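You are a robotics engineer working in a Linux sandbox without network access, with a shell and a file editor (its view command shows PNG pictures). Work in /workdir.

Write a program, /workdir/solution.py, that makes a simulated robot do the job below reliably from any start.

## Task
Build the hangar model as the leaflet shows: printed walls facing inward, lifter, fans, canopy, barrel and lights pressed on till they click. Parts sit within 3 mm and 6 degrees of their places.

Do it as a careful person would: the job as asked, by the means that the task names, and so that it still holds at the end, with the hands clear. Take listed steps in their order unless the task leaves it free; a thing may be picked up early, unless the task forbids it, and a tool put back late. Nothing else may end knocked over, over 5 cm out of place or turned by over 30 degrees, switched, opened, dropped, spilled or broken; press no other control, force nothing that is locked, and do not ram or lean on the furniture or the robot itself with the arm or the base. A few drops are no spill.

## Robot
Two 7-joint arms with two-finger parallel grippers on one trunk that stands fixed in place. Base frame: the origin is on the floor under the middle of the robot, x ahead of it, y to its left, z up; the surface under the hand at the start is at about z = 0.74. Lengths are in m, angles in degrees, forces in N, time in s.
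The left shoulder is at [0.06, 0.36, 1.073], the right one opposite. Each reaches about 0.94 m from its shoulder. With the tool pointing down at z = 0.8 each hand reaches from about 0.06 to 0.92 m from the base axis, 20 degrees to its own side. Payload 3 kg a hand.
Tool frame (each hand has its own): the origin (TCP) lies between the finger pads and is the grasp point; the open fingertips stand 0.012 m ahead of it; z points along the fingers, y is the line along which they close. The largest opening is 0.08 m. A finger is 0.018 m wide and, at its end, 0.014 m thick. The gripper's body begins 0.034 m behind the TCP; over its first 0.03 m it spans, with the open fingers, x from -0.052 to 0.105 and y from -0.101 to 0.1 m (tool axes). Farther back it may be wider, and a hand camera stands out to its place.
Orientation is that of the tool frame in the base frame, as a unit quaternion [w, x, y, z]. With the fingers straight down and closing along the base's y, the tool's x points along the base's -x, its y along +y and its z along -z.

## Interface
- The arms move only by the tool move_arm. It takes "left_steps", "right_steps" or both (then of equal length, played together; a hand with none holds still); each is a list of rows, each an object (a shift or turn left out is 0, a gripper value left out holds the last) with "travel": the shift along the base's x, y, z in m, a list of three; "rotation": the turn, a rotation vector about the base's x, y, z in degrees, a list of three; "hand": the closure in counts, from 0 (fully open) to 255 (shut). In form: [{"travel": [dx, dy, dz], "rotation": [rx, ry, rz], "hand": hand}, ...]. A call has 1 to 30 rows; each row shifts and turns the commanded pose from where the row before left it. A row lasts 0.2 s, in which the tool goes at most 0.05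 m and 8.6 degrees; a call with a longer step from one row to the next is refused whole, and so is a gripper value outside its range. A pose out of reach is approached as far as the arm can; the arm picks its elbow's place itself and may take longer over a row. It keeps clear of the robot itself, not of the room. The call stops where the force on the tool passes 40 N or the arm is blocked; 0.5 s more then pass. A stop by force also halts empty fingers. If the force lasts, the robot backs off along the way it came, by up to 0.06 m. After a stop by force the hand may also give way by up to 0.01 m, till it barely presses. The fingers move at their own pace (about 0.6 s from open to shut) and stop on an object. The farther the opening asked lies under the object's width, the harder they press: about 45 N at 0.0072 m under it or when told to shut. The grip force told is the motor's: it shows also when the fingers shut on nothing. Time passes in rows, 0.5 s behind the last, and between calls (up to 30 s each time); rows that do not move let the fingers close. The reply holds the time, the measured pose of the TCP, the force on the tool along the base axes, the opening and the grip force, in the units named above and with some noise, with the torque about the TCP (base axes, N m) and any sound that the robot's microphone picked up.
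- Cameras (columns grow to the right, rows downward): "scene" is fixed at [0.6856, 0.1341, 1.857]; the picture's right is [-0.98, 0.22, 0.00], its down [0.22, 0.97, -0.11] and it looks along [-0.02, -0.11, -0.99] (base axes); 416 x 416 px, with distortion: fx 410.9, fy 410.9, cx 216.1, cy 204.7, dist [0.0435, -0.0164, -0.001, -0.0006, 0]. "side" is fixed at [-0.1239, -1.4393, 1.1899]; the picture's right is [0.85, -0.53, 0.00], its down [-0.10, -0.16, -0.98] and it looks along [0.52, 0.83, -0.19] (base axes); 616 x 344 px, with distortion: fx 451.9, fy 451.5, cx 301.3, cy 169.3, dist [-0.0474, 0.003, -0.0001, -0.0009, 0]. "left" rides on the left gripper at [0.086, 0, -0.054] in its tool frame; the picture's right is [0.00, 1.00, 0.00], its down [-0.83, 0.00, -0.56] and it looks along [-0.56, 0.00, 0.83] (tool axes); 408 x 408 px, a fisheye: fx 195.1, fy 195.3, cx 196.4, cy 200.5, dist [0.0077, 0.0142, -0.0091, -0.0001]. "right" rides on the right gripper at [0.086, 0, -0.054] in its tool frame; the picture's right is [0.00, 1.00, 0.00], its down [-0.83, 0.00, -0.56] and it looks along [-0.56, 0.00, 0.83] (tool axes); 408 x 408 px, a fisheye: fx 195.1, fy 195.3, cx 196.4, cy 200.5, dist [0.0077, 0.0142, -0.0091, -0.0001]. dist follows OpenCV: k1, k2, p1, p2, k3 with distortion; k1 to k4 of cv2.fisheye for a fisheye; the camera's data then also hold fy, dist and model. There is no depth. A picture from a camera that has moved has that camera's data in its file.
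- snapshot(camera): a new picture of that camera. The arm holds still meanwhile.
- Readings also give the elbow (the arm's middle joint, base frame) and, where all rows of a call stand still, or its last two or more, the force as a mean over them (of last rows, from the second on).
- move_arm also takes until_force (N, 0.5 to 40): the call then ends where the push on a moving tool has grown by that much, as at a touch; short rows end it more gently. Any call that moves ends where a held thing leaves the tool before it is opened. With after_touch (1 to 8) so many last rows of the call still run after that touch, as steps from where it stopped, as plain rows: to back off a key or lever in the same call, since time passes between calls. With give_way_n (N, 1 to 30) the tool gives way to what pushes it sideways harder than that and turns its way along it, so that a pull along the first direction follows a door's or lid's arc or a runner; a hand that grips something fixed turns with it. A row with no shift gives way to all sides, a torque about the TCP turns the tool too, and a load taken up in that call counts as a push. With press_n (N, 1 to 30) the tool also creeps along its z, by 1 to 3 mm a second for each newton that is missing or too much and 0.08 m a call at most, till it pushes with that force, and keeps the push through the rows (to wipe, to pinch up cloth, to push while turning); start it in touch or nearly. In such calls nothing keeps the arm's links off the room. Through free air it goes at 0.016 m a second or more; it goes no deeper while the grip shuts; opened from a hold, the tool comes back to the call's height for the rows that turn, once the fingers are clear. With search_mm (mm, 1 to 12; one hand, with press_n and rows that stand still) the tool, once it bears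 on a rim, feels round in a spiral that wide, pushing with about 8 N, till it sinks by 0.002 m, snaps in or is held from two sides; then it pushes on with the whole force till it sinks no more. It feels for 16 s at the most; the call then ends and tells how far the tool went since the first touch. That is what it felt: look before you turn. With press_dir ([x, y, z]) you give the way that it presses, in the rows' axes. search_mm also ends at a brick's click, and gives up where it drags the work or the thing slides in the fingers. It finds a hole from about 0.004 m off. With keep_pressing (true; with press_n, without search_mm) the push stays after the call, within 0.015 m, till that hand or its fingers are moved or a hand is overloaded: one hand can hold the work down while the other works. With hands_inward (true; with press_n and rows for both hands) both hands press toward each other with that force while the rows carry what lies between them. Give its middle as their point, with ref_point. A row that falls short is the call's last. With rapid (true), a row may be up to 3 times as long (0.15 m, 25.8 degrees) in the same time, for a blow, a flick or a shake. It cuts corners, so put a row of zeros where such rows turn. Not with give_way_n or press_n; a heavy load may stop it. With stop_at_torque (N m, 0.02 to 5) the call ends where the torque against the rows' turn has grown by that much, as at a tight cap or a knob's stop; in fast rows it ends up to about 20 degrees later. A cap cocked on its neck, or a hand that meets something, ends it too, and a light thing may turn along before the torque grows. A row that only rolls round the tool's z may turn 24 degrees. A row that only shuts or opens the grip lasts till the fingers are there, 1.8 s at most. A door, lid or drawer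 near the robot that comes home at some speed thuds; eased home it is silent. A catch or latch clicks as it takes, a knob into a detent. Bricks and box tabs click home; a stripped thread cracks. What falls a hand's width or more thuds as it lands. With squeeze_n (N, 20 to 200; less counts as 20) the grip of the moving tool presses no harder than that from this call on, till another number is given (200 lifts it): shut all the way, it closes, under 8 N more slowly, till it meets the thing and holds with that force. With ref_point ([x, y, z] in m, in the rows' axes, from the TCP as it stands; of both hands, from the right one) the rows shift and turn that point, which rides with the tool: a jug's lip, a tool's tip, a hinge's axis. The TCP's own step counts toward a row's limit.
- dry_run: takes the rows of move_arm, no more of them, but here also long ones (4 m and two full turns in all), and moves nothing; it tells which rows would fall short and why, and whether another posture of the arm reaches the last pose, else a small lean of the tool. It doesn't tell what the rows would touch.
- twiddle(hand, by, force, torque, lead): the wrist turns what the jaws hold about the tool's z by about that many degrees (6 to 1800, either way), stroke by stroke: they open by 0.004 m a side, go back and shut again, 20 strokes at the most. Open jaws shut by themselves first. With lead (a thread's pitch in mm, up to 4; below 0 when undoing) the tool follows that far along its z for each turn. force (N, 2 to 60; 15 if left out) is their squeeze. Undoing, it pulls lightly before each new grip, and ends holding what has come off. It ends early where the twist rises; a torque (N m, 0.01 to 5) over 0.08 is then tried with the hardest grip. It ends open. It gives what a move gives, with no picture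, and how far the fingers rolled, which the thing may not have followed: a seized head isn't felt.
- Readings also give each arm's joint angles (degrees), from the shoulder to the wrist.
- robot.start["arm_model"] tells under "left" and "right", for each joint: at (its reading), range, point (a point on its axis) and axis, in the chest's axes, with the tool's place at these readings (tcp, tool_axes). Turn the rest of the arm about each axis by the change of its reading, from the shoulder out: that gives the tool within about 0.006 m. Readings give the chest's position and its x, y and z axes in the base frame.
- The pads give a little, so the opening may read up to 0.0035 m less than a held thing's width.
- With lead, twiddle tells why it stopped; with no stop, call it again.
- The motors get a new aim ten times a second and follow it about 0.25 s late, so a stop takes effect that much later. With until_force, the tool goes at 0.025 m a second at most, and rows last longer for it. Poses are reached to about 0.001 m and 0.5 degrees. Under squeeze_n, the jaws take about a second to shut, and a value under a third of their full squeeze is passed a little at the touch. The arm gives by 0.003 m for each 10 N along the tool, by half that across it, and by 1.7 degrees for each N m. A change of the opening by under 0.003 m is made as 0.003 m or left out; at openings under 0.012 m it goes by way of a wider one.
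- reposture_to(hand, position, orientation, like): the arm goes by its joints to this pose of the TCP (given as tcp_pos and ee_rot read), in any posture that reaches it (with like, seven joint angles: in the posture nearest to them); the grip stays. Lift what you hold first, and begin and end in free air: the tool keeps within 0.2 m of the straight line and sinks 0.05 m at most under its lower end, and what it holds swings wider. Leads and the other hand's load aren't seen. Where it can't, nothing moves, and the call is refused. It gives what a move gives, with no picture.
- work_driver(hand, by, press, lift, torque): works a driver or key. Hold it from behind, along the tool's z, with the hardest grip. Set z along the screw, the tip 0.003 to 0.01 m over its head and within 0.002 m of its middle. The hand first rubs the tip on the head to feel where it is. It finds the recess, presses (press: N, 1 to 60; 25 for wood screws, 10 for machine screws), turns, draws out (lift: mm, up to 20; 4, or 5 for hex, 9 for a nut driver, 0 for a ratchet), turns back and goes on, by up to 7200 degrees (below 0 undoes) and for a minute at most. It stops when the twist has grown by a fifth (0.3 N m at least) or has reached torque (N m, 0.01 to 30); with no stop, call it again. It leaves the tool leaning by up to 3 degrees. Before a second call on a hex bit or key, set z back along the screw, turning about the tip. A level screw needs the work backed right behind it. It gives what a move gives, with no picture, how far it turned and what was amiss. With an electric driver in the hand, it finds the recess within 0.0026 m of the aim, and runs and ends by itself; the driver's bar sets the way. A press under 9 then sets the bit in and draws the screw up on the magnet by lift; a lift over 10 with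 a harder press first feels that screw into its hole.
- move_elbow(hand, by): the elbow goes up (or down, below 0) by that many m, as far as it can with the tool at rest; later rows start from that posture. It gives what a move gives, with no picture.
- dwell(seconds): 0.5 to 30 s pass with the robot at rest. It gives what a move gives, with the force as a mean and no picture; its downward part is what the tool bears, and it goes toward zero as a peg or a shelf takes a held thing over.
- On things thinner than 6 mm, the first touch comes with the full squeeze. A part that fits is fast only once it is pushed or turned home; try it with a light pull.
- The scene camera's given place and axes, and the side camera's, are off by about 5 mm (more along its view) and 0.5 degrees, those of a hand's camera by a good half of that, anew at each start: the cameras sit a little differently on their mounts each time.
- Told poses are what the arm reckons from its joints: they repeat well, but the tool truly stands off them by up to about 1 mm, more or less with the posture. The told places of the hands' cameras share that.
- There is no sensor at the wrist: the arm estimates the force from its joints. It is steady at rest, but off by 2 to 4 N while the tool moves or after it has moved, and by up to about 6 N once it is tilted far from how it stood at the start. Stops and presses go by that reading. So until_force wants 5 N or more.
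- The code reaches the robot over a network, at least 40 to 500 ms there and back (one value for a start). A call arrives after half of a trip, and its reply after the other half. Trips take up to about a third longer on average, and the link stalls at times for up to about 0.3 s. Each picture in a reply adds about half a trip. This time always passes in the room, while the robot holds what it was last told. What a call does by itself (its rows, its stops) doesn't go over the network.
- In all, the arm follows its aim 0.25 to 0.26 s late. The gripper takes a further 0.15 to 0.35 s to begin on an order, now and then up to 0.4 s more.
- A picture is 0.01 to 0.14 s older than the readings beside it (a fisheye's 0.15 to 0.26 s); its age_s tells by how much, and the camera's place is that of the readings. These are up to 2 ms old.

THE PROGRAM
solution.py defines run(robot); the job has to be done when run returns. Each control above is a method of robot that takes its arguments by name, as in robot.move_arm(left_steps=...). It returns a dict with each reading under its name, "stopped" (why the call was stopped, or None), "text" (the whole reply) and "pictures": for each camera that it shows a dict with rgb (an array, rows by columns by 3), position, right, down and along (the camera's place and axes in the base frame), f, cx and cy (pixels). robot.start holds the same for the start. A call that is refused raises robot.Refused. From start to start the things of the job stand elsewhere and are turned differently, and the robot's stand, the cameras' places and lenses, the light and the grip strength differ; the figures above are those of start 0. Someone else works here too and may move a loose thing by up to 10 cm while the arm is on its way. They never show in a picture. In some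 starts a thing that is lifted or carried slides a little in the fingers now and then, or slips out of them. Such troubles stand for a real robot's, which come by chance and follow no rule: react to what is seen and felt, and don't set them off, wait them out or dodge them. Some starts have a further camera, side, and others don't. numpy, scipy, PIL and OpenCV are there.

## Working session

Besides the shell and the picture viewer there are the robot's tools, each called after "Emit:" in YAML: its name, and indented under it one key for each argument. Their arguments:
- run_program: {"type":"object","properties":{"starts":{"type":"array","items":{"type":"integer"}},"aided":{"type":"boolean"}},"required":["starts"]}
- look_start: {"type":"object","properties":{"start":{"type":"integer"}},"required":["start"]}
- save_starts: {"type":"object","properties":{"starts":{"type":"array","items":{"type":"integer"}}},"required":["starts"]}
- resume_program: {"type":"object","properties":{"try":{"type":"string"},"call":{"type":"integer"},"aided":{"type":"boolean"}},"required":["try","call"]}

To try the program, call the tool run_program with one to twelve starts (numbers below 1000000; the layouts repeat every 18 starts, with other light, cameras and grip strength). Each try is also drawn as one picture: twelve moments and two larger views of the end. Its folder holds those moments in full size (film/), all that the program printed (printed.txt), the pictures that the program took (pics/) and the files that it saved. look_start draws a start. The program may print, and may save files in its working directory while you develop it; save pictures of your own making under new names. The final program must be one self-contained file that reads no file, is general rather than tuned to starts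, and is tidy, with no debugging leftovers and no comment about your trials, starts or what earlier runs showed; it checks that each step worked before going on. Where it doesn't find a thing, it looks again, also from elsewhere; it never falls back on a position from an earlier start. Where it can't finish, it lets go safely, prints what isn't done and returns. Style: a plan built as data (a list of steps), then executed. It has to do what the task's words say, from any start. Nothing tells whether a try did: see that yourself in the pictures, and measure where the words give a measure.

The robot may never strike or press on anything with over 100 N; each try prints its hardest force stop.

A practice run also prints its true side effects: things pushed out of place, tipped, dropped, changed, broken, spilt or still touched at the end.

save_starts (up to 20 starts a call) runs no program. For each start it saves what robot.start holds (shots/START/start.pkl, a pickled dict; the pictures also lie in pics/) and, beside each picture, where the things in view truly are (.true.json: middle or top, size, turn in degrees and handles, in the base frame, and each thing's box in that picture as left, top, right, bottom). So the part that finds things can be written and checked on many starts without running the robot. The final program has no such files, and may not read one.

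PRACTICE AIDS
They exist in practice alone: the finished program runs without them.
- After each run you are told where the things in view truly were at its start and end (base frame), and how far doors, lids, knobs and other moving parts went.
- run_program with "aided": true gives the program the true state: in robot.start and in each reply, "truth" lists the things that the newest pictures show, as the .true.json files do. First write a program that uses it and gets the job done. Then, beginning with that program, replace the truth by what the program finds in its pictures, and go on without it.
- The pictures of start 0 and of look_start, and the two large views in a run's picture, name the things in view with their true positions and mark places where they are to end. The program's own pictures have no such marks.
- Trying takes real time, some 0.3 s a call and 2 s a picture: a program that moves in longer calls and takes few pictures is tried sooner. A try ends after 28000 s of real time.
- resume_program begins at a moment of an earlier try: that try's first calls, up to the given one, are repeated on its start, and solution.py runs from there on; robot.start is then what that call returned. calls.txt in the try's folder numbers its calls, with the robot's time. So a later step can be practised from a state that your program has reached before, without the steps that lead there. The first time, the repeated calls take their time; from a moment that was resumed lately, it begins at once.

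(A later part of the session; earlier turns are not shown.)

```bash
cd /workdir; cat src/p7_bench.py src/p8_build.py
```

```text
# ---------------------------------------------------------------- what is where

KIT = [RAIL, HULL] + 4 * [PILLAR] + [BARREL, CANOPY] + 2 * [LIGHT] + 2 * [FAN]
PART_SHARE, HELD_SHARE = 0.33, 0.15
TOLERANCE = 3 * MM, 6


def nearest(views, point, count):
    showing = [view for view in views if view.framed(view.project(point), 15)]
    return sorted(showing, key=lambda view: np.linalg.norm(view.pose[:3, 3] - point))[:count]


class Bench:
    """The things on the table, as last seen."""

    def __init__(self, base):
        self.base, self.middle = Thing(BASE, base), base[:3, 3].copy()
        self.mat = self.leaflet = self.holder = None
        self.parts = []

    def things(self, *but):
        return [t for t in [self.mat, self.base, self.leaflet, self.holder] + self.parts if t and t not in but]

    @property
    def floor(self):
        return Floor([slab for slab in (self.mat, self.base) if slab])

    @property
    def table(self):
        x, y = self.middle[:2]
        return ground_grid((x - TABLE_IN_FRONT, x + TABLE_BEHIND), (y - TABLE_HALF_WIDTH, y + TABLE_HALF_WIDTH),
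                           TABLE_Z, 4 * MM)

    def on_table(self, T):
        return bool((np.abs(T[:2, 3] - self.middle[:2]) < np.array([TABLE_BEHIND, TABLE_HALF_WIDTH]) - 0.02).all())

    def relief(self, *but):
        return Relief(self.middle, self.things(*but))

    def covers(self, *but):
        edge = [(MAT.shape, shifted(self.mat.pose, -Z * 2.5 * MM))] if self.mat else []
        return [t.cover for t in self.things(self.mat, self.base, *but)] + [(POST_SHAPE, self.base.pose)] + edge

    def witnesses(self, views, *but):
        return [Witness(view, self.covers(*but)) for view in views]

    def move_base(self, T):
        for part in self.parts:
            if part.built:
                part.pose = T @ inverse(self.base.pose) @ part.pose
        self.base.pose = T

    def loose(self, kind):
        return [part for part in self.parts if part.kind is kind and not part.built]

    def missing(self):
        have = [thing.kind for thing in self.things()]
        return list((Counter([MAT, LEAFLET, HOLDER, *WALLS] + KIT) - Counter(have)).elements())

    def find_missing(self, views):
        """Notes what the views show for sure. Gives hunches for the rest, the likeliest first."""
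        hunches = []
        self.mat = self.mat or self.find_mat(views)
        self.leaflet = self.leaflet or self.find_leaflet(views)
        if self.mat and not self.holder:
            self.holder = self.find_holder(views)
            self.parts += self.walls_in_holder(views) if self.holder else []
        for kinds in ([RAIL], [HULL], [PILLAR], [BARREL, CANOPY, LIGHT, FAN]):
            wanted = Counter(kind for kind in self.missing() if kind in kinds)
            witnesses = self.witnesses(views) if wanted else []
            found = [(seen, kind) for kind, count in wanted.items()
                     for seen in sightings(kind, witnesses, self.floor, self.table, count) if self.on_table(seen.pose)]
            for best, kind in sorted(found, key=lambda option: -option[0].quality):
                part = Thing(kind, best.pose)
                if best.convincing and self.lacks(part):
                    self.parts.append(part)
                hunches += [(best.paint + best.edges, part)] * int(best.paint > 0.03)
        return [part for _, part in sorted(hunches, key=lambda hunch: -hunch[0])]

    def lacks(self, part):
        return part.kind in self.missing() and not any(map(part.overlaps, self.parts))

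    def find_mat(self, views):
        green = ground_evidence(self.witnesses(views), "green", self.table + Z * 0.01)
        centre = self.table.reshape(-1, 3)[cv2.blur(green, (200, 75), borderType=cv2.BORDER_CONSTANT).argmax()]
        guess = pose(centre + Z * 0.01) @ turn(Z, -90)
        T, share = fit_edges(views, MAT.shape, guess, level_at(guess[2, 3], 1e-5, 1e-5), (6, 4, 3, 2))
        return Thing(MAT, T) if share > 0.25 else None

    def find_leaflet(self, views):
        """Finds the line where the paper meets the table."""
        witnesses = self.witnesses(views)
        bare = np.maximum(*(ground_evidence(witnesses, paint, self.table) for paint in ("wood", "green")))
        paper = cv2.blur(-bare, (106, 3), borderType=cv2.BORDER_CONSTANT)
        rise = np.where(self.table[..., 0] > self.middle[0] + 0.1, 1.5 * paper - np.roll(paper, 3, 0), -9)
        foot = self.table.reshape(-1, 3)[rise.argmax()] - X * 6 * MM
        return Thing(LEAFLET, pose(foot) @ turn(Z, -90))

    def find_holder(self, views):
        """Finds the wooden oblong that shows against the mat."""
        grid, witnesses, options = self.table + Z * 0.02, self.witnesses(views), []
        wood = ground_evidence(witnesses, "wood", grid) * (self.floor.height(grid) > TABLE_Z)
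        for yaw in range(0, 180, 6):
            local = np.abs(apply(turn(Z, -yaw), ground_grid((-0.1, 0.101), (-0.1, 0.101), 0, 4 * MM)))
            outside = np.maximum(local[..., 0] - 0.04, local[..., 1] - 0.07)
            match = cv2.filter2D(wood, -1, np.float32(2 * (outside < 0) - 1 * (outside < 0.012)))
            options.append((match.max(), pose(grid.reshape(-1, 3)[match.argmax()] - Z * 0.01) @ turn(Z, yaw)))
        guess = max(options, key=lambda option: option[0])[1]
        near = nearest(views, guess[:3, 3], 4)
        T, share = max((fit_edges(near, shape, guess @ pose(Y * y * MM), resting(shape, guess))
                        for shape in (FULL_HOLDER, HOLDER.shape) for y in range(-9, 10, 3)), key=lambda fit: fit[1])
        return Thing(HOLDER, T) if share > PART_SHARE else None

    def walls_in_holder(self, views):
        """Tells by the prints which wall stands in which slot, and which way it faces."""
        slots, choices = [self.holder.pose @ pose(np.array([0, y, 6]) * MM) for y in SLOTS], []
        kinds = [kind for kind in self.missing() if kind in WALLS]
        for slot in slots:
            others = [(DOOR_WALL.shape, T) for T in slots if T is not slot] + [self.holder.cover]
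            near, ways = [view.behind(others) for view in views], slot @ HOLDER.symmetries
            scores = {kind: np.array([print_score(near, kind.shape, T) for T in ways]) for kind in kinds}
            choices.append({kind: (score.max(), ways[score.argmax()]) for kind, score in scores.items()})
        best = max(itertools.permutations(choices), key=lambda order: sum(c[k][0] for c, k in zip(order, kinds)))
        return [Thing(kind, choice[kind][1]) for choice, kind in zip(best, kinds) if choice[kind][0] > 0]

    def follow(self, part, views):
        """Finds a part anew near where it was. Tells whether it did."""
        if part.kind in WALLS:
            return self.shows(part, part.pose, views)
        witnesses = self.witnesses(views, part)
        found = [sighting_near(part.kind, witnesses, self.floor, part.centre)]
        if found[0].quality < PLAIN:
            found += sightings(part.kind, witnesses, self.floor, square_round(part.centre, 0.16))
        merits = [(seen.quality + 0.3 * (seen is found[0])) * seen.convincing * self.on_table(seen.pose)
                  for seen in found]
        if any(merits):
            part.pose = found[np.argmax(merits)].pose
        return any(merits)

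    def in_sight(self, part, view):
        return view.behind(self.covers(part)).uncovered(apply(part.pose, part.kind.shape.skin)).mean() > 0.4

    def review(self, views, but):
        """Follows the other loose parts that ought to show in the views and don't."""
        for part in self.parts:
            near = [view for view in nearest(views, part.centre, 3)
                    if np.linalg.norm(view.pose[:3, 3] - part.centre) < 0.25 and self.in_sight(part, view)]
            if part is not but and not part.built and len(near) > 1 and not self.shows(part, part.pose, near):
                self.follow(part, views)

    def forget(self, part):
        """Drops a part from the record, so that it is searched for; with a wall, the holder and all in it."""
        lost = [part]
        if part.kind in WALLS:
            self.holder, lost = None, [wall for kind in WALLS for wall in self.loose(kind)]
        self.parts = [other for other in self.parts if other not in lost]

    def sighting(self, part, T, views):
        shape, spread = part.kind.shape, np.repeat([0.2 * MM, 0.003], 3)
        covers, witnesses = self.covers(part), []
        seen, share = fit_edges([view.behind(covers) for view in views], shape, T,
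                                lambda S: twist_between(T, S) / spread)
        for view in views:
            facing = (shape.patch * (apply(inverse(T), view.pose[:3, 3]) - shape.skin)).sum(1) > 0
            front = apply(T, shape.skin[facing])
            witnesses.append(Witness(view, [cover for cover in covers if view.hidden(front, *cover).mean() > 0.2]))
        return Sighting(seen, paint_share(witnesses, shape, seen), share)

    def twist(self, part, view):
        """How far (degrees) a fitted part stands turned about its upright axis."""
        shape, views, prior = part.kind.shape, [view.behind(self.covers(part))], resting(part.kind.shape, part.pose, 3)
        fits = [fit_edges(views, shape, part.pose @ turn(Z, angle), prior) for angle in (0, -5, 5)]
        return gap(max(fits, key=lambda fit: fit[1])[0], part.pose)[1]

    def shows(self, part, T, views):
        """Whether the views bear out that the part has this pose."""
        seen = self.sighting(part, T, views)
        return seen.sound and np.less(gap(seen.pose, T), TOLERANCE).all()


# ---------------------------------------------------------------- the plan

@dataclass
class Step:
    """A part's place on the base (mm), and how far above it the part meets its pin, post or groove.

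    A part that has to click has presses: the points along its top where a fingertip may push it home."""
    kind: Kind
    at: tuple = (0, 0, 0)
    lead: float = 0
    yaw: float = 0
    presses: tuple = ()
    action: str = "carry"

    @property
    def place(self):
        return pose(np.array(self.at) * MM) @ turn(Z, self.yaw)


PLAN = [
    Step(BARREL, (-50, 20, 0), 8, presses=(0,)),
    Step(HULL, (27.5, -24, 0), 8, presses=(-24, 4)),
    Step(FAN, (10, 17, 5), 8, presses=(0,)),
    Step(FAN, (10, -65, 5), 8, presses=(0,)),
    Step(CANOPY, (31.5, -24, 20), 8, presses=(-3, 6)),
    Step(BASE, action="draw_nearer"),
    Step(PILLAR, (-95, -35, 0), 89),
    Step(PILLAR, (-95, 60, 0), 89),
    Step(PILLAR, (0, 60, 0), 89),
    Step(PILLAR, (95, 60, 0), 89),
    Step(WINDOW_WALL, (-47.5, 60, 0), 70),
    Step(PIPE_WALL, (-95, 12.5, 0), 70, yaw=90),
    Step(DOOR_WALL, (47.5, 60, 0), 70),
    Step(BASE, action="square_pillars"),
    Step(RAIL, (0, 12.5, 70), 19),
    Step(LIGHT, (95, 60, 80), 9, presses=(0,)),
    Step(LIGHT, (-95, -35, 80), 9, presses=(0,)),
]

# Tool poses over the base: ahead, height, yaw and pitch. Camera places over the table: ahead and outward.
CALIBRATION_POSES = [(0, 0.9, -20, 0), (0, 0.93, -25, 30), (-0.06, 0.9, -110, 0), (-0.11, 0.9, -25, -20),
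                     (-0.07, 0.9, 60, 0)]
SWEEPS = [[(-0.25, 0.12), (-0.1, 0.17), (0.06, 0.19), (0.06, 0.39), (-0.1, 0.39), (-0.25, 0.36)],
          [(-0.34, 0.05), (-0.34, 0.29), (-0.17, 0.46), (0, 0.46), (0.12, 0.3), (-0.03, 0.27), (-0.05, 0.1)]]


# ---------------------------------------------------------------- doing it

class Builder:
    def __init__(self, robot):
        self.arms = [Arm(robot, hand) for hand in HANDS]
        self.bench, self.searches, self.doubts, self.flaws = None, 0, [], []

    # ---- getting about

    def outline(self, arm):
        points = [BODY_POINTS, finger_points(arm.opening)]
        return np.vstack(points + ([apply(arm.grasp, arm.load.kind.shape.skin)] if arm.load else []))

    def clear_heights(self, arm, poses, ground=0):
        """For each tool pose: the height from which on it keeps well clear of everything, and above that ground."""
        relief, outline = self.bench.relief(arm.load), self.outline(arm)
        bodies = (np.vstack([apply(T, outline), arm.joint_points(T)]) for T in poses)
        return np.array([T[2, 3] + max(0.014 - relief.clearance(body, 15), ground - body[:, 2].min())
                         for T, body in zip(poses, bodies)])

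    def lifted(self, arm, T):
        return raised(T, self.clear_heights(arm, [T])[0])

    def route(self, arm, goal):
        """A way that rises, crosses at a clear height and sinks toward the goal: straight, or nearer the arm's home."""
        ground = TALLEST_PART * (np.linalg.norm((goal - arm.aim)[:2, 3]) > 0.03)
        inward = [shifted(T, (arm.home - T)[:3, 3] * (0.6, 0.6, 0)) for T in (arm.aim, goal)]
        upright = [tool_pose(T[:3, 3], arm.posture(T)[2]) for T in inward]
        for stops in ([arm.aim, *middle, goal] for middle in ([], upright, inward)):
            path = [arm.aim] + [T for A, B in zip(stops, stops[1:]) for T in arm.between(A, B, 0.012, 5)]
            height = self.clear_heights(arm, path, ground).max()
            route = [raised(T, height) for T in stops] + [self.lifted(arm, goal)]
            if height < arm.home[2, 3] and arm.can_follow(route):
                return route
        return None

    def rest(self, but=None):
        for arm in self.arms:
            if arm is not but and gap(arm.aim, arm.home)[0] > 0.02:
                arm.move(*self.route(arm, arm.home) or [raised(arm.aim, 0.95)])
                arm.straighten()

    def go(self, arm, goal):
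        """Goes clear of everything to the goal; the last stretch down it feels its way."""
        self.rest(but=arm)
        route = self.route(arm, goal) or self.rest() or self.route(arm, goal)
        if not route:
            raise Trouble(f"the {arm.hand} arm has no clear way")
        arm.move(*route)
        drop = (route[-1] - goal)[2, 3]
        if drop > MM and arm.feel(-Z * drop, 12, 5 * MM):
            raise Trouble("something is in the way")

    def look_from(self, arm, eye):
        """Takes a picture from as near that place as reach and room allow."""
        eye = np.minimum(eye, (np.inf, arm.chain.fence - 0.025, np.inf))
        way, ahead = unit((arm.home[:3, 3] - eye) * (1, 1, 0)), heading(eye - arm.shoulder)
        for retreat, pitch in itertools.product(np.arange(0, 0.5, 0.02), (0, 15, -15)):
            wish = tool_pose(eye + way * retreat, ahead, pitch) @ pose(-arm.mount[:3, 3])
            if arm.strain(wish[None])[0] < np.inf and arm.posture(wish)[0] < WRIST_REACH - 0.01:
                T = self.lifted(arm, wish)
                if (T - wish)[2, 3] < 0.12 and arm.at_ease(T):
                    self.go(arm, T)
                    break
        return arm.look()

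    def nearest_arm(self, point):
        return min(self.arms, key=lambda arm: np.linalg.norm(point - arm.shoulder))

    # ---- looking

    def spot_base(self, arm):
        for x, y in ((0.68, 0.05), (0.76, 0.12), (0.58, -0.05), (0.7, 0.3)):
            arm.move(tool_pose((x, y * arm.side, 0.97), -20 * arm.side))
< truncated lines 303-408 >
...lf.pick(part, transfer.pick)
            self.set_down(transfer.place)
        return bool(transfer)

    def make_room(self, part, goal):
        """Puts aside a loose part that is in the hand's way, or else drags the part into the open."""
        others = [p for p in self.bench.parts if p is not part and not p.built and p.kind not in WALLS]
        for other in sorted(others, key=lambda p: np.linalg.norm(p.centre - part.centre)):
            distance = np.linalg.norm(other.centre - [part.centre, goal[:3, 3]], axis=1).min() - other.kind.shape.radius
            if distance < 0.12 and self.planner(part, goal, other).next_transfer(part.pose).cost < np.inf:
                if self.put_aside(other, goal):
                    return
        stroke = self.plan(part, goal, Planner.drag)
        if not stroke:
            raise Trouble(f"there is no way to take the {part.kind.name}")
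        self.drag(part, stroke)

    # ---- taking and setting down

    def drag(self, part, stroke):
        arm = stroke.pick.arm
        arm.grip(0)
        self.go(arm, shifted(stroke.pick.tool, Z * 0.02))
        if arm.feel(-Z * 0.028, 6, 2 * MM):
            arm.move(shifted(arm.aim, -Z * 1.5 * MM))
            arm.feel((stroke.place.part - stroke.pick.part)[:3, 3], 15, 4 * MM)
            part.pose = shifted(part.pose, (arm.tool - stroke.pick.tool)[:3, 3] * (1, 1, 0))
        self.let_go(arm, 0)

    def resting_pose(self, part, T, views):
        """Measures the part under the hand, unless something hides it. Two views also tell its height."""
        shape, bench = part.kind.shape, self.bench
        views = [view.behind(bench.covers(part)) for view in views if bench.in_sight(part, view)]
        if not views:
            return T
        prior = resting(shape, T, 3 if len(views) > 1 else 1)
        fits = [fit_edges(views, shape, shifted(T, way * 2 * MM), prior) for way in (0, X, -X, Y, -Y)]
        seen, share = max(fits, key=lambda fit: fit[1] + 0.08 * (fit is fits[0]))
        if share < PART_SHARE or gap(seen, T)[0] > 4.5 * MM or not bench.shows(part, seen, views[-1:]):
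            raise Trouble(f"the {part.kind.name} isn't where it was")
        return seen @ turn(Z, np.degrees(twist_between(seen, T)[5]) * (part.kind.fold == ROUND))

    def take(self, part, stance):
        """Shuts the fingers on the part. Gives its pose in the tool's axes."""
        arm, grasp = stance.arm, stance.hold.grasp
        arm.grip(stance.opening)
        self.go(arm, self.lifted(arm, shifted(stance.tool, Z * 0.04)))
        above = arm.look()
        T = self.resting_pose(part, stance.part, [above])
        tool = T @ inverse(grasp)
        miss = (tool - arm.tool)[:3, 3]
        arm.ease(shifted(arm.aim, miss * (1, 1, 0)), shifted(arm.aim, miss + Z * 3 * MM))
        arm.move(shifted(tool, (arm.aim - arm.tool)[:3, 3]), travel=2 * MM)
        part.pose = self.resting_pose(part, T, [above, arm.look()])
        slip = twist_between(arm.tool, part.pose @ inverse(grasp)) * BETWEEN_PADS
        arm.grip(0)
        if not -4.5 * MM < arm.opening - stance.hold.width < 1.5 * MM or arm.opening < 1 * MM:
            arm.grip(stance.opening)
            raise Trouble(f"the fingers missed the {part.kind.name}")
        return nudged(np.eye(4), slip) @ grasp

    def pick(self, part, stance):
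        arm = stance.arm
        arm.grasp = arm.first_grasp = self.take(part, stance)
        arm.load, arm.source = part, stance
        arm.move(shifted(arm.aim, Z * 0.025), travel=8 * MM)

    def let_go(self, arm, opening):
        if arm.load:
            arm.load.pose, arm.load = arm.tool @ arm.grasp, None
        arm.grip(opening)
        arm.move(shifted(arm.aim, Z * 0.048), travel=0.012)

    def set_down(self, stance):
        arm = stance.arm
        lead = SLOT_DEPTH * (arm.load.kind in WALLS)
        self.go(arm, shifted(stance.part @ inverse(arm.grasp), Z * (lead + 0.02)))
        self.sight_load(arm, arm.look())
        tool = stance.part @ inverse(arm.grasp)
        if lead:
            self.slide_in(arm, stance.part, lead)
        else:
            arm.feel(Z * ((tool - arm.tool)[2, 3] - 1 * MM), 6)
        self.let_go(arm, stance.opening)

    # ---- fitting

    def sight_load(self, arm, view):
        """Measures how the part sits in the fingers, where it may have slid or swung. Tells whether it shows.

        A wall shows only its edge, which tells nothing of a swing."""
        shape, view = arm.load.kind.shape, view.behind(self.bench.covers(arm.load))

        def fitted(slide, swing, slack):
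            tool = shifted(view.tool, -Z * slide * MM) @ turn(Y, swing)
            spread = np.array([0.3 * MM * slack, 0.2 * MM, 0.5 * MM * slack, 0.002, 0.02 * slack, 0.002])
            return fit_edges([view], shape, tool @ arm.first_grasp,
                             lambda S: twist_between(tool, S @ inverse(arm.first_grasp)) / spread)[0]

        moves = list(itertools.product(range(-6, 16, 3), [0] if arm.load.kind in WALLS else range(-16, 17, 8)))
        poses = [fitted(0, 0, 0.4)] + [fitted(*move, 0.8) for move in moves]
        agreeing, total = np.transpose([crosswise_support(view, shape, T) for T in poses])
        shares = agreeing / (np.maximum(total, total[0]) + 10)
        best = np.argmax(shares - np.r_[0, 0.15 + 0.007 * np.abs(moves)[:, 1]])
        if shares[best] > HELD_SHARE:
            arm.grasp = inverse(view.tool) @ poses[best]
        return shares[best] > HELD_SHARE

    def sight_base(self, view, *but):
        bench = self.bench
        views = [view.behind([part.cover for part in bench.parts if part not in but])]
        base, share = fit_edges(views, BASE.shape, bench.base.pose, level_at(PLATE_Z, 1 * MM, 0.002), (6, 4, 3, 2, 1.5))
        if share > BASE_SHARE:
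            bench.move_base(base)
        return share > BASE_SHARE

    def sight(self, arm):
        """Measures the base and the part in the hand in one picture."""
        view = arm.look()
        if not self.sight_load(arm, view):
            raise Trouble(f"the {arm.load.kind.name} has shifted in the fingers")
        if not self.sight_base(view.behind([(arm.load.kind.shape, view.tool @ arm.grasp)]), arm.load):
            raise Trouble("the base isn't where it was")

    def slide_in(self, arm, seat, lead, tight=False):
        """Lowers the part onto its pin or into its groove, pressing it if it is tight. Tells whether it is in."""
        def short():
            return (arm.tool @ arm.grasp - seat)[2, 3]

        arm.clicks = 0
        arm.settle(shifted(seat @ inverse(arm.grasp), Z * (lead + 2 * MM)), arm.grasp[:3, 3])
        arm.feel(-Z * (short() + 8 * MM), travel=max(1 * MM, short() / 24))
        if not tight:
            if 2.5 * MM < short() < lead - 8 * MM:
                arm.press(8)
            return short() < min(0.4 * lead, 8 * MM)
        for force in PRESS_FORCES:
            if not arm.clicks and 0 < short() < lead - 0.5 * MM:
                arm.press(force)
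        if not arm.clicks:
            self.sight_load(arm, arm.look())
        return bool(arm.clicks) or short() < lead - 1.5 * MM

    def fit(self, step, stance):
        arm, part, lead, base = stance.arm, stance.arm.load, step.lead * MM, self.bench.base
        place = inverse(base.pose) @ stance.part

        def over(height):
            return shifted(base.pose @ place @ inverse(arm.grasp), Z * (lead + height))

        self.go(arm, over(0.022))
        for x, y, yaw in POKES:
            self.sight(arm)
            arm.ease(over(0.018), over(8 * MM))
            self.sight(arm)
            seat = base.pose @ place @ pose((x * MM, y * MM, 0)) @ turn(Z, yaw)
            if self.slide_in(arm, seat, lead, bool(step.presses)):
                break
            arm.move(raised(arm.aim, over(0.018)[2, 3]), travel=5 * MM)
        else:
            raise Trouble(f"the {part.kind.name} doesn't go home")
        self.let_go(arm, stance.opening)
        part.pose, part.built = base.pose @ place, True
        view = arm.look()
        self.sight_base(view)
        if arm.clicks or any(self.press_home(part, x) for x in 2 * step.presses):
            return
        part.built = False
        if not (self.bench.shows(part, part.pose, [view]) or self.bench.shows(part, part.pose, self.views_of(part))):
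            raise Trouble(f"the {part.kind.name} doesn't sit in its place")
        part.built = True
        if step.presses:
            self.flaws.append(f"the {part.kind.name} hasn't clicked")

    def press_home(self, part, x):
        """Presses with shut fingertips on the part's top, so far (mm) from its middle. Tells whether it clicked."""
        top = part.kind.shape.solids[0 if part.kind is HULL else -1].corners[:, 2].max()
        stance = self.planner(part, part.pose).push(apply(part.pose, (x * MM, 0, top)))
        arm = stance.arm
        if not arm:
            return False
        arm.clicks = 0
        arm.grip(0)
        self.go(arm, shifted(stance.tool, Z * 0.025))
        arm.ease(shifted(arm.aim, (stance.tool - arm.tool)[:3, 3] + Z * 0.018))
        if arm.feel(-Z * 0.027):
            arm.press(FINGERTIP_FORCE)
        arm.move(shifted(arm.aim, Z * 0.04), travel=0.01)
        self.sight_base(arm.look())
        return bool(arm.clicks)

    # ---- the steps

    def carry(self, step):
        """Brings a part one stage on toward the step's place. Tells whether it now sits there."""
        if not self.bench.loose(step.kind):
            self.search()
        goal = self.bench.base.pose @ step.place
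        part = min(self.bench.loose(step.kind), default=None, key=lambda p: self.planner(p, goal).direct(p.pose).cost)
        if not part:
            raise Trouble(f"no {step.kind.name} is to be seen")
        self.study(part)
        transfer = self.plan(part, goal, Planner.next_transfer)
        if not transfer:
            self.make_room(part, goal)
        elif transfer.final:
            self.pick(part, transfer.pick)
            self.fit(step, transfer.place)
        else:
            self.pick(part, transfer.pick)
            self.set_down(transfer.place)
        return part.built

    def draw_nearer(self, _):
        """Slides the base a little toward the robot by a post if a wall's place is out of reach otherwise."""
        bench, base = self.bench, self.bench.base
        trips = [np.array([tool_pose(T[:3, 3] + Z * 0.06) for T in (wall.pose, base.pose @ step.place)])
                 for step in PLAN if step.kind in WALLS for wall in bench.loose(step.kind)]
        stretches = np.array([[arm.posture(trip)[0].max() for arm in self.arms] for trip in trips] + [[0, 0]])
        shift = (bench.middle - X * BASE_SHIFT - base.pose[:3, 3]) * (1, 1, 0)
        if stretches.min(1).max() < WRIST_REACH + 0.02 or np.linalg.norm(shift) < 8 * MM:
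            return True
        goal = shifted(base.pose, shift)
        taken = Relief(bench.middle, [Thing(BASE, goal)])
        for part in bench.parts:
            if not part.built and taken.clearance(apply(part.pose, part.kind.shape.skin), 15) < -3 * MM:
                return not self.put_aside(part, goal)
        transfer = self.plan(base, goal, Planner.direct)
        if transfer:
            arm = transfer.pick.arm
            grasp = self.take(base, transfer.pick)
            arm.feel(shift, 20, 3 * MM)
            bench.move_base(arm.tool @ grasp)
            self.let_go(arm, transfer.place.opening)
            self.look_at_base()
        return not transfer

    def twist_of(self, pillar):
        arm = self.nearest_arm(pillar.centre)
        arm.grip(FULL_OPENING)
        view = self.look_from(arm, pillar.centre + Z * 0.14)
        self.sight_base(view)
        return self.bench.twist(pillar, view)

    def square_pillars(self, _):
        """Shuts the fingers on each pillar that a wall has turned on its post, which sets it square again."""
        for pillar in [part for part in self.bench.parts if part.kind is PILLAR]:
            twist = self.twist_of(pillar)
            transfer = twist > 2.5 and self.plan(pillar, pillar.pose, Planner.direct)
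            if transfer:
                arm, opening = transfer.pick.arm, transfer.pick.opening
                arm.grip(opening)
                self.go(arm, transfer.pick.tool)
                arm.grip(0)
                self.let_go(arm, opening)
                twist = self.twist_of(pillar)
            if twist > TOLERANCE[1]:
                self.flaws.append("a pillar stands turned")
        return True

    def free_hands(self):
        """Puts back what a hand still holds, notes where a lost part fell, and takes the hands home."""
        for arm in self.arms:
            if arm.load and arm.opening < 0.4 * arm.source.hold.width:
                arm.load.pose = self.bench.floor.lowered(arm.load.kind.shape.corners, arm.tool @ arm.grasp)
                arm.load = None
            lift = (self.lifted(arm, arm.aim) - arm.aim)[2, 3]
            if lift:
                arm.move(shifted(arm.aim, Z * min(lift + 0.01, 0.15)), travel=8 * MM)
            if arm.load:
                self.set_down(arm.source)
        self.rest()

    def give_up(self):
        """Lowers what a hand still holds onto whatever is under it and lets go."""
        for arm in self.arms:
            with contextlib.suppress(Trouble):
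                if arm.load:
                    arm.feel(Z * (TABLE_Z - arm.aim[2, 3]), 6, 4 * MM)
                    self.let_go(arm, arm.source.opening)

    def do(self, step):
        """Tells whether the step got done. After trouble it starts again from what is then to be seen."""
        self.doubts, trouble = [], None
        for _ in range(CARRIES):
            try:
                self.free_hands()
                if trouble:
                    self.look_at_base()
                    trouble = None
                if getattr(self, step.action)(step):
                    return True
            except Trouble as caught:
                trouble = caught
        self.flaws.append(str(trouble or f"the {step.kind.name} didn't get to its place"))
        return False


# Offsets (mm, mm, degrees) from the measured place at which a part is tried in turn.
POKES = [(0, 0, 0), (0, 0, 0), (1.3, 0, 0), (-1.3, 0, 0), (0, 1.1, 0), (0, -1.1, 0), (0, 0, 0.6), (0, 0, -0.6)]
BETWEEN_PADS = np.array([1, 0, 1, 0, 1, 0])
PRESS_FORCES, FINGERTIP_FORCE = (14, 21, 28), 30
SLOT_DEPTH = 14 * MM
BASE_SHIFT = 0.042
TALLEST_PART = TABLE_Z + 0.095
CARRIES, RETRY_COST = 10, 0.5


def run(robot):
    builder, left = Builder(robot), PLAN
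    try:
        builder.survey()
        left = list(itertools.dropwhile(builder.do, PLAN))
        builder.free_hands()
    except Trouble as trouble:
        builder.flaws.append(str(trouble))
        builder.give_up()
    undone = [f"the {step.kind.name} isn't fitted" for step in left if step.kind is not BASE] + builder.flaws
    print("Not done: " + "; ".join(undone) if undone else "The hangar is built.")
```

```bash
cd /workdir; sed -n 118,235p src/p8_build.py
```

```text
    # ---- looking

    def spot_base(self, arm):
        for x, y in ((0.68, 0.05), (0.76, 0.12), (0.58, -0.05), (0.7, 0.3)):
            arm.move(tool_pose((x, y * arm.side, 0.97), -20 * arm.side))
            base = find_base(arm.look())
            if base is not None:
                return base
        raise Trouble("the base isn't to be seen")

    def calibrate(self, arm):
        base, views = self.bench.base.pose, []
        for ahead, z, yaw, pitch in CALIBRATION_POSES:
            arm.move(tool_pose((base[0, 3] + ahead, base[1, 3] + 0.02 * arm.side, z), yaw * arm.side, pitch))
            views.append(arm.look())
        found = calibrate(views, base)
        if not found:
            raise Trouble("the views of the base don't agree")
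        arm.mount, self.bench.base.pose = arm.mount @ found[0], found[1]
        plate = apply(found[1], BASE.shape.skin[BASE.shape.paint == "grey"])
        arm.grey = np.median(np.vstack([view.colours(plate) for view in views]), 0)
        for view in views:
            view.pose, view.grey = view.tool @ arm.mount, arm.grey
        return views

    def sweep(self, arm, places):
        return [self.look_from(arm, self.bench.middle + (x, y * arm.side, 0.22)) for x, y in places]

    def survey(self):
        left, right = self.arms
        right.move(right.home)
        self.bench, views = Bench(self.spot_base(left)), []
        for arm in self.arms:
            arm.chain.fence = self.bench.middle[1] + TABLE_HALF_WIDTH - LINK_RADIUS
            views += self.calibrate(arm)[::2] + self.sweep(arm, SWEEPS[0])
            self.rest()
        self.take_stock(views)
        if self.bench.missing():
            self.search()

    def take_stock(self, views):
        """Notes what the views show, and looks closely at what may be a missing part."""
        for hunch in itertools.islice(filter(self.bench.lacks, self.bench.find_missing(views)), 4):
            if self.bench.follow(hunch, self.views_of(hunch)) and self.bench.lacks(hunch):
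                self.bench.parts.append(hunch)

    def search(self):
        """Looks over the table from other places than the last time."""
        self.searches += 1
        places, views = SWEEPS[self.searches % len(SWEEPS)], []
        for arm in self.arms:
            arm.grip(FULL_OPENING)
            views += self.sweep(arm, places)
        self.take_stock(views)

    def look_at_base(self):
        arm = self.nearest_arm(self.bench.base.pose[:3, 3])
        for offset in ((-0.08, 0, 0.22), (-0.02, -0.08, 0.22), (-0.12, 0.08, 0.22)):
            view = self.look_from(arm, self.bench.base.pose[:3, 3] + offset)
            base = find_base(view)
            if base is not None:
                return self.bench.move_base(base)
        raise Trouble("the base isn't to be seen")

    def views_of(self, thing):
        """Pictures from two sides and from above; one of them shows an end of a lying part."""
        arm = self.nearest_arm(thing.centre)
        arm.grip(FULL_OPENING)
        back, first = heading(arm.shoulder - thing.centre), 55
        if abs(thing.pose[2, 2]) < 0.7:
            first = wrapped(2 * (heading(thing.pose[:3, 2]) - back)) / 2
        above = thing.centre + Z * (0.1 + 0.6 * thing.kind.shape.radius)
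        sides = [turn(Z, back + angle)[:3, 0] * 0.085 for angle in (first, first - np.copysign(110, first))]
        return [self.look_from(arm, above + side) for side in sides + [0]]

    def study(self, part):
        """Looks closely at a loose part, following it if it has moved. One that isn't there counts as missing."""
        for _ in range(3):
            views, was = self.views_of(part), part.centre
            if not self.bench.follow(part, views):
                break
            if np.linalg.norm(part.centre - was) < 0.02:
                return self.bench.review(views, part)
        self.bench.forget(part)
        raise Trouble(f"the {part.kind.name} isn't where it was")

    # ---- choosing

    def planner(self, part, goal, *without):
        relief = self.bench.relief(part, *without)
        return Planner(self.arms, relief, self.bench.floor, part.kind, goal, self.doubts)

    def plan(self, part, goal, method):
        """What that method of the planner proposes, checked for reach; None if there is nothing."""
        for _ in range(8):
            transfer = method(self.planner(part, goal), part.pose)
            if transfer.cost == np.inf:
                break
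            arm, tools = transfer.pick.arm, [transfer.pick.tool, transfer.place.tool]
            self.rest(but=arm)
            failed = [T for T in tools if not arm.can_reach(arm.home, T)]
            self.doubts += [(arm, T, np.inf if failed else RETRY_COST) for T in failed or tools]
            if not failed:
                return transfer
        return None

    def put_aside(self, part, goal):
        self.study(part)
        transfer = self.plan(part, goal, Planner.aside)
        if transfer:
            self.pick(part, transfer.pick)
            self.set_down(transfer.place)
        return bool(transfer)

    def make_room(self, part, goal):
        """Puts aside a loose part that is in the hand's way, or else drags the part into the open."""
        others = [p for p in self.bench.parts if p is not part and not p.built and p.kind not in WALLS]
        for other in sorted(others, key=lambda p: np.linalg.norm(p.centre - part.centre)):
```

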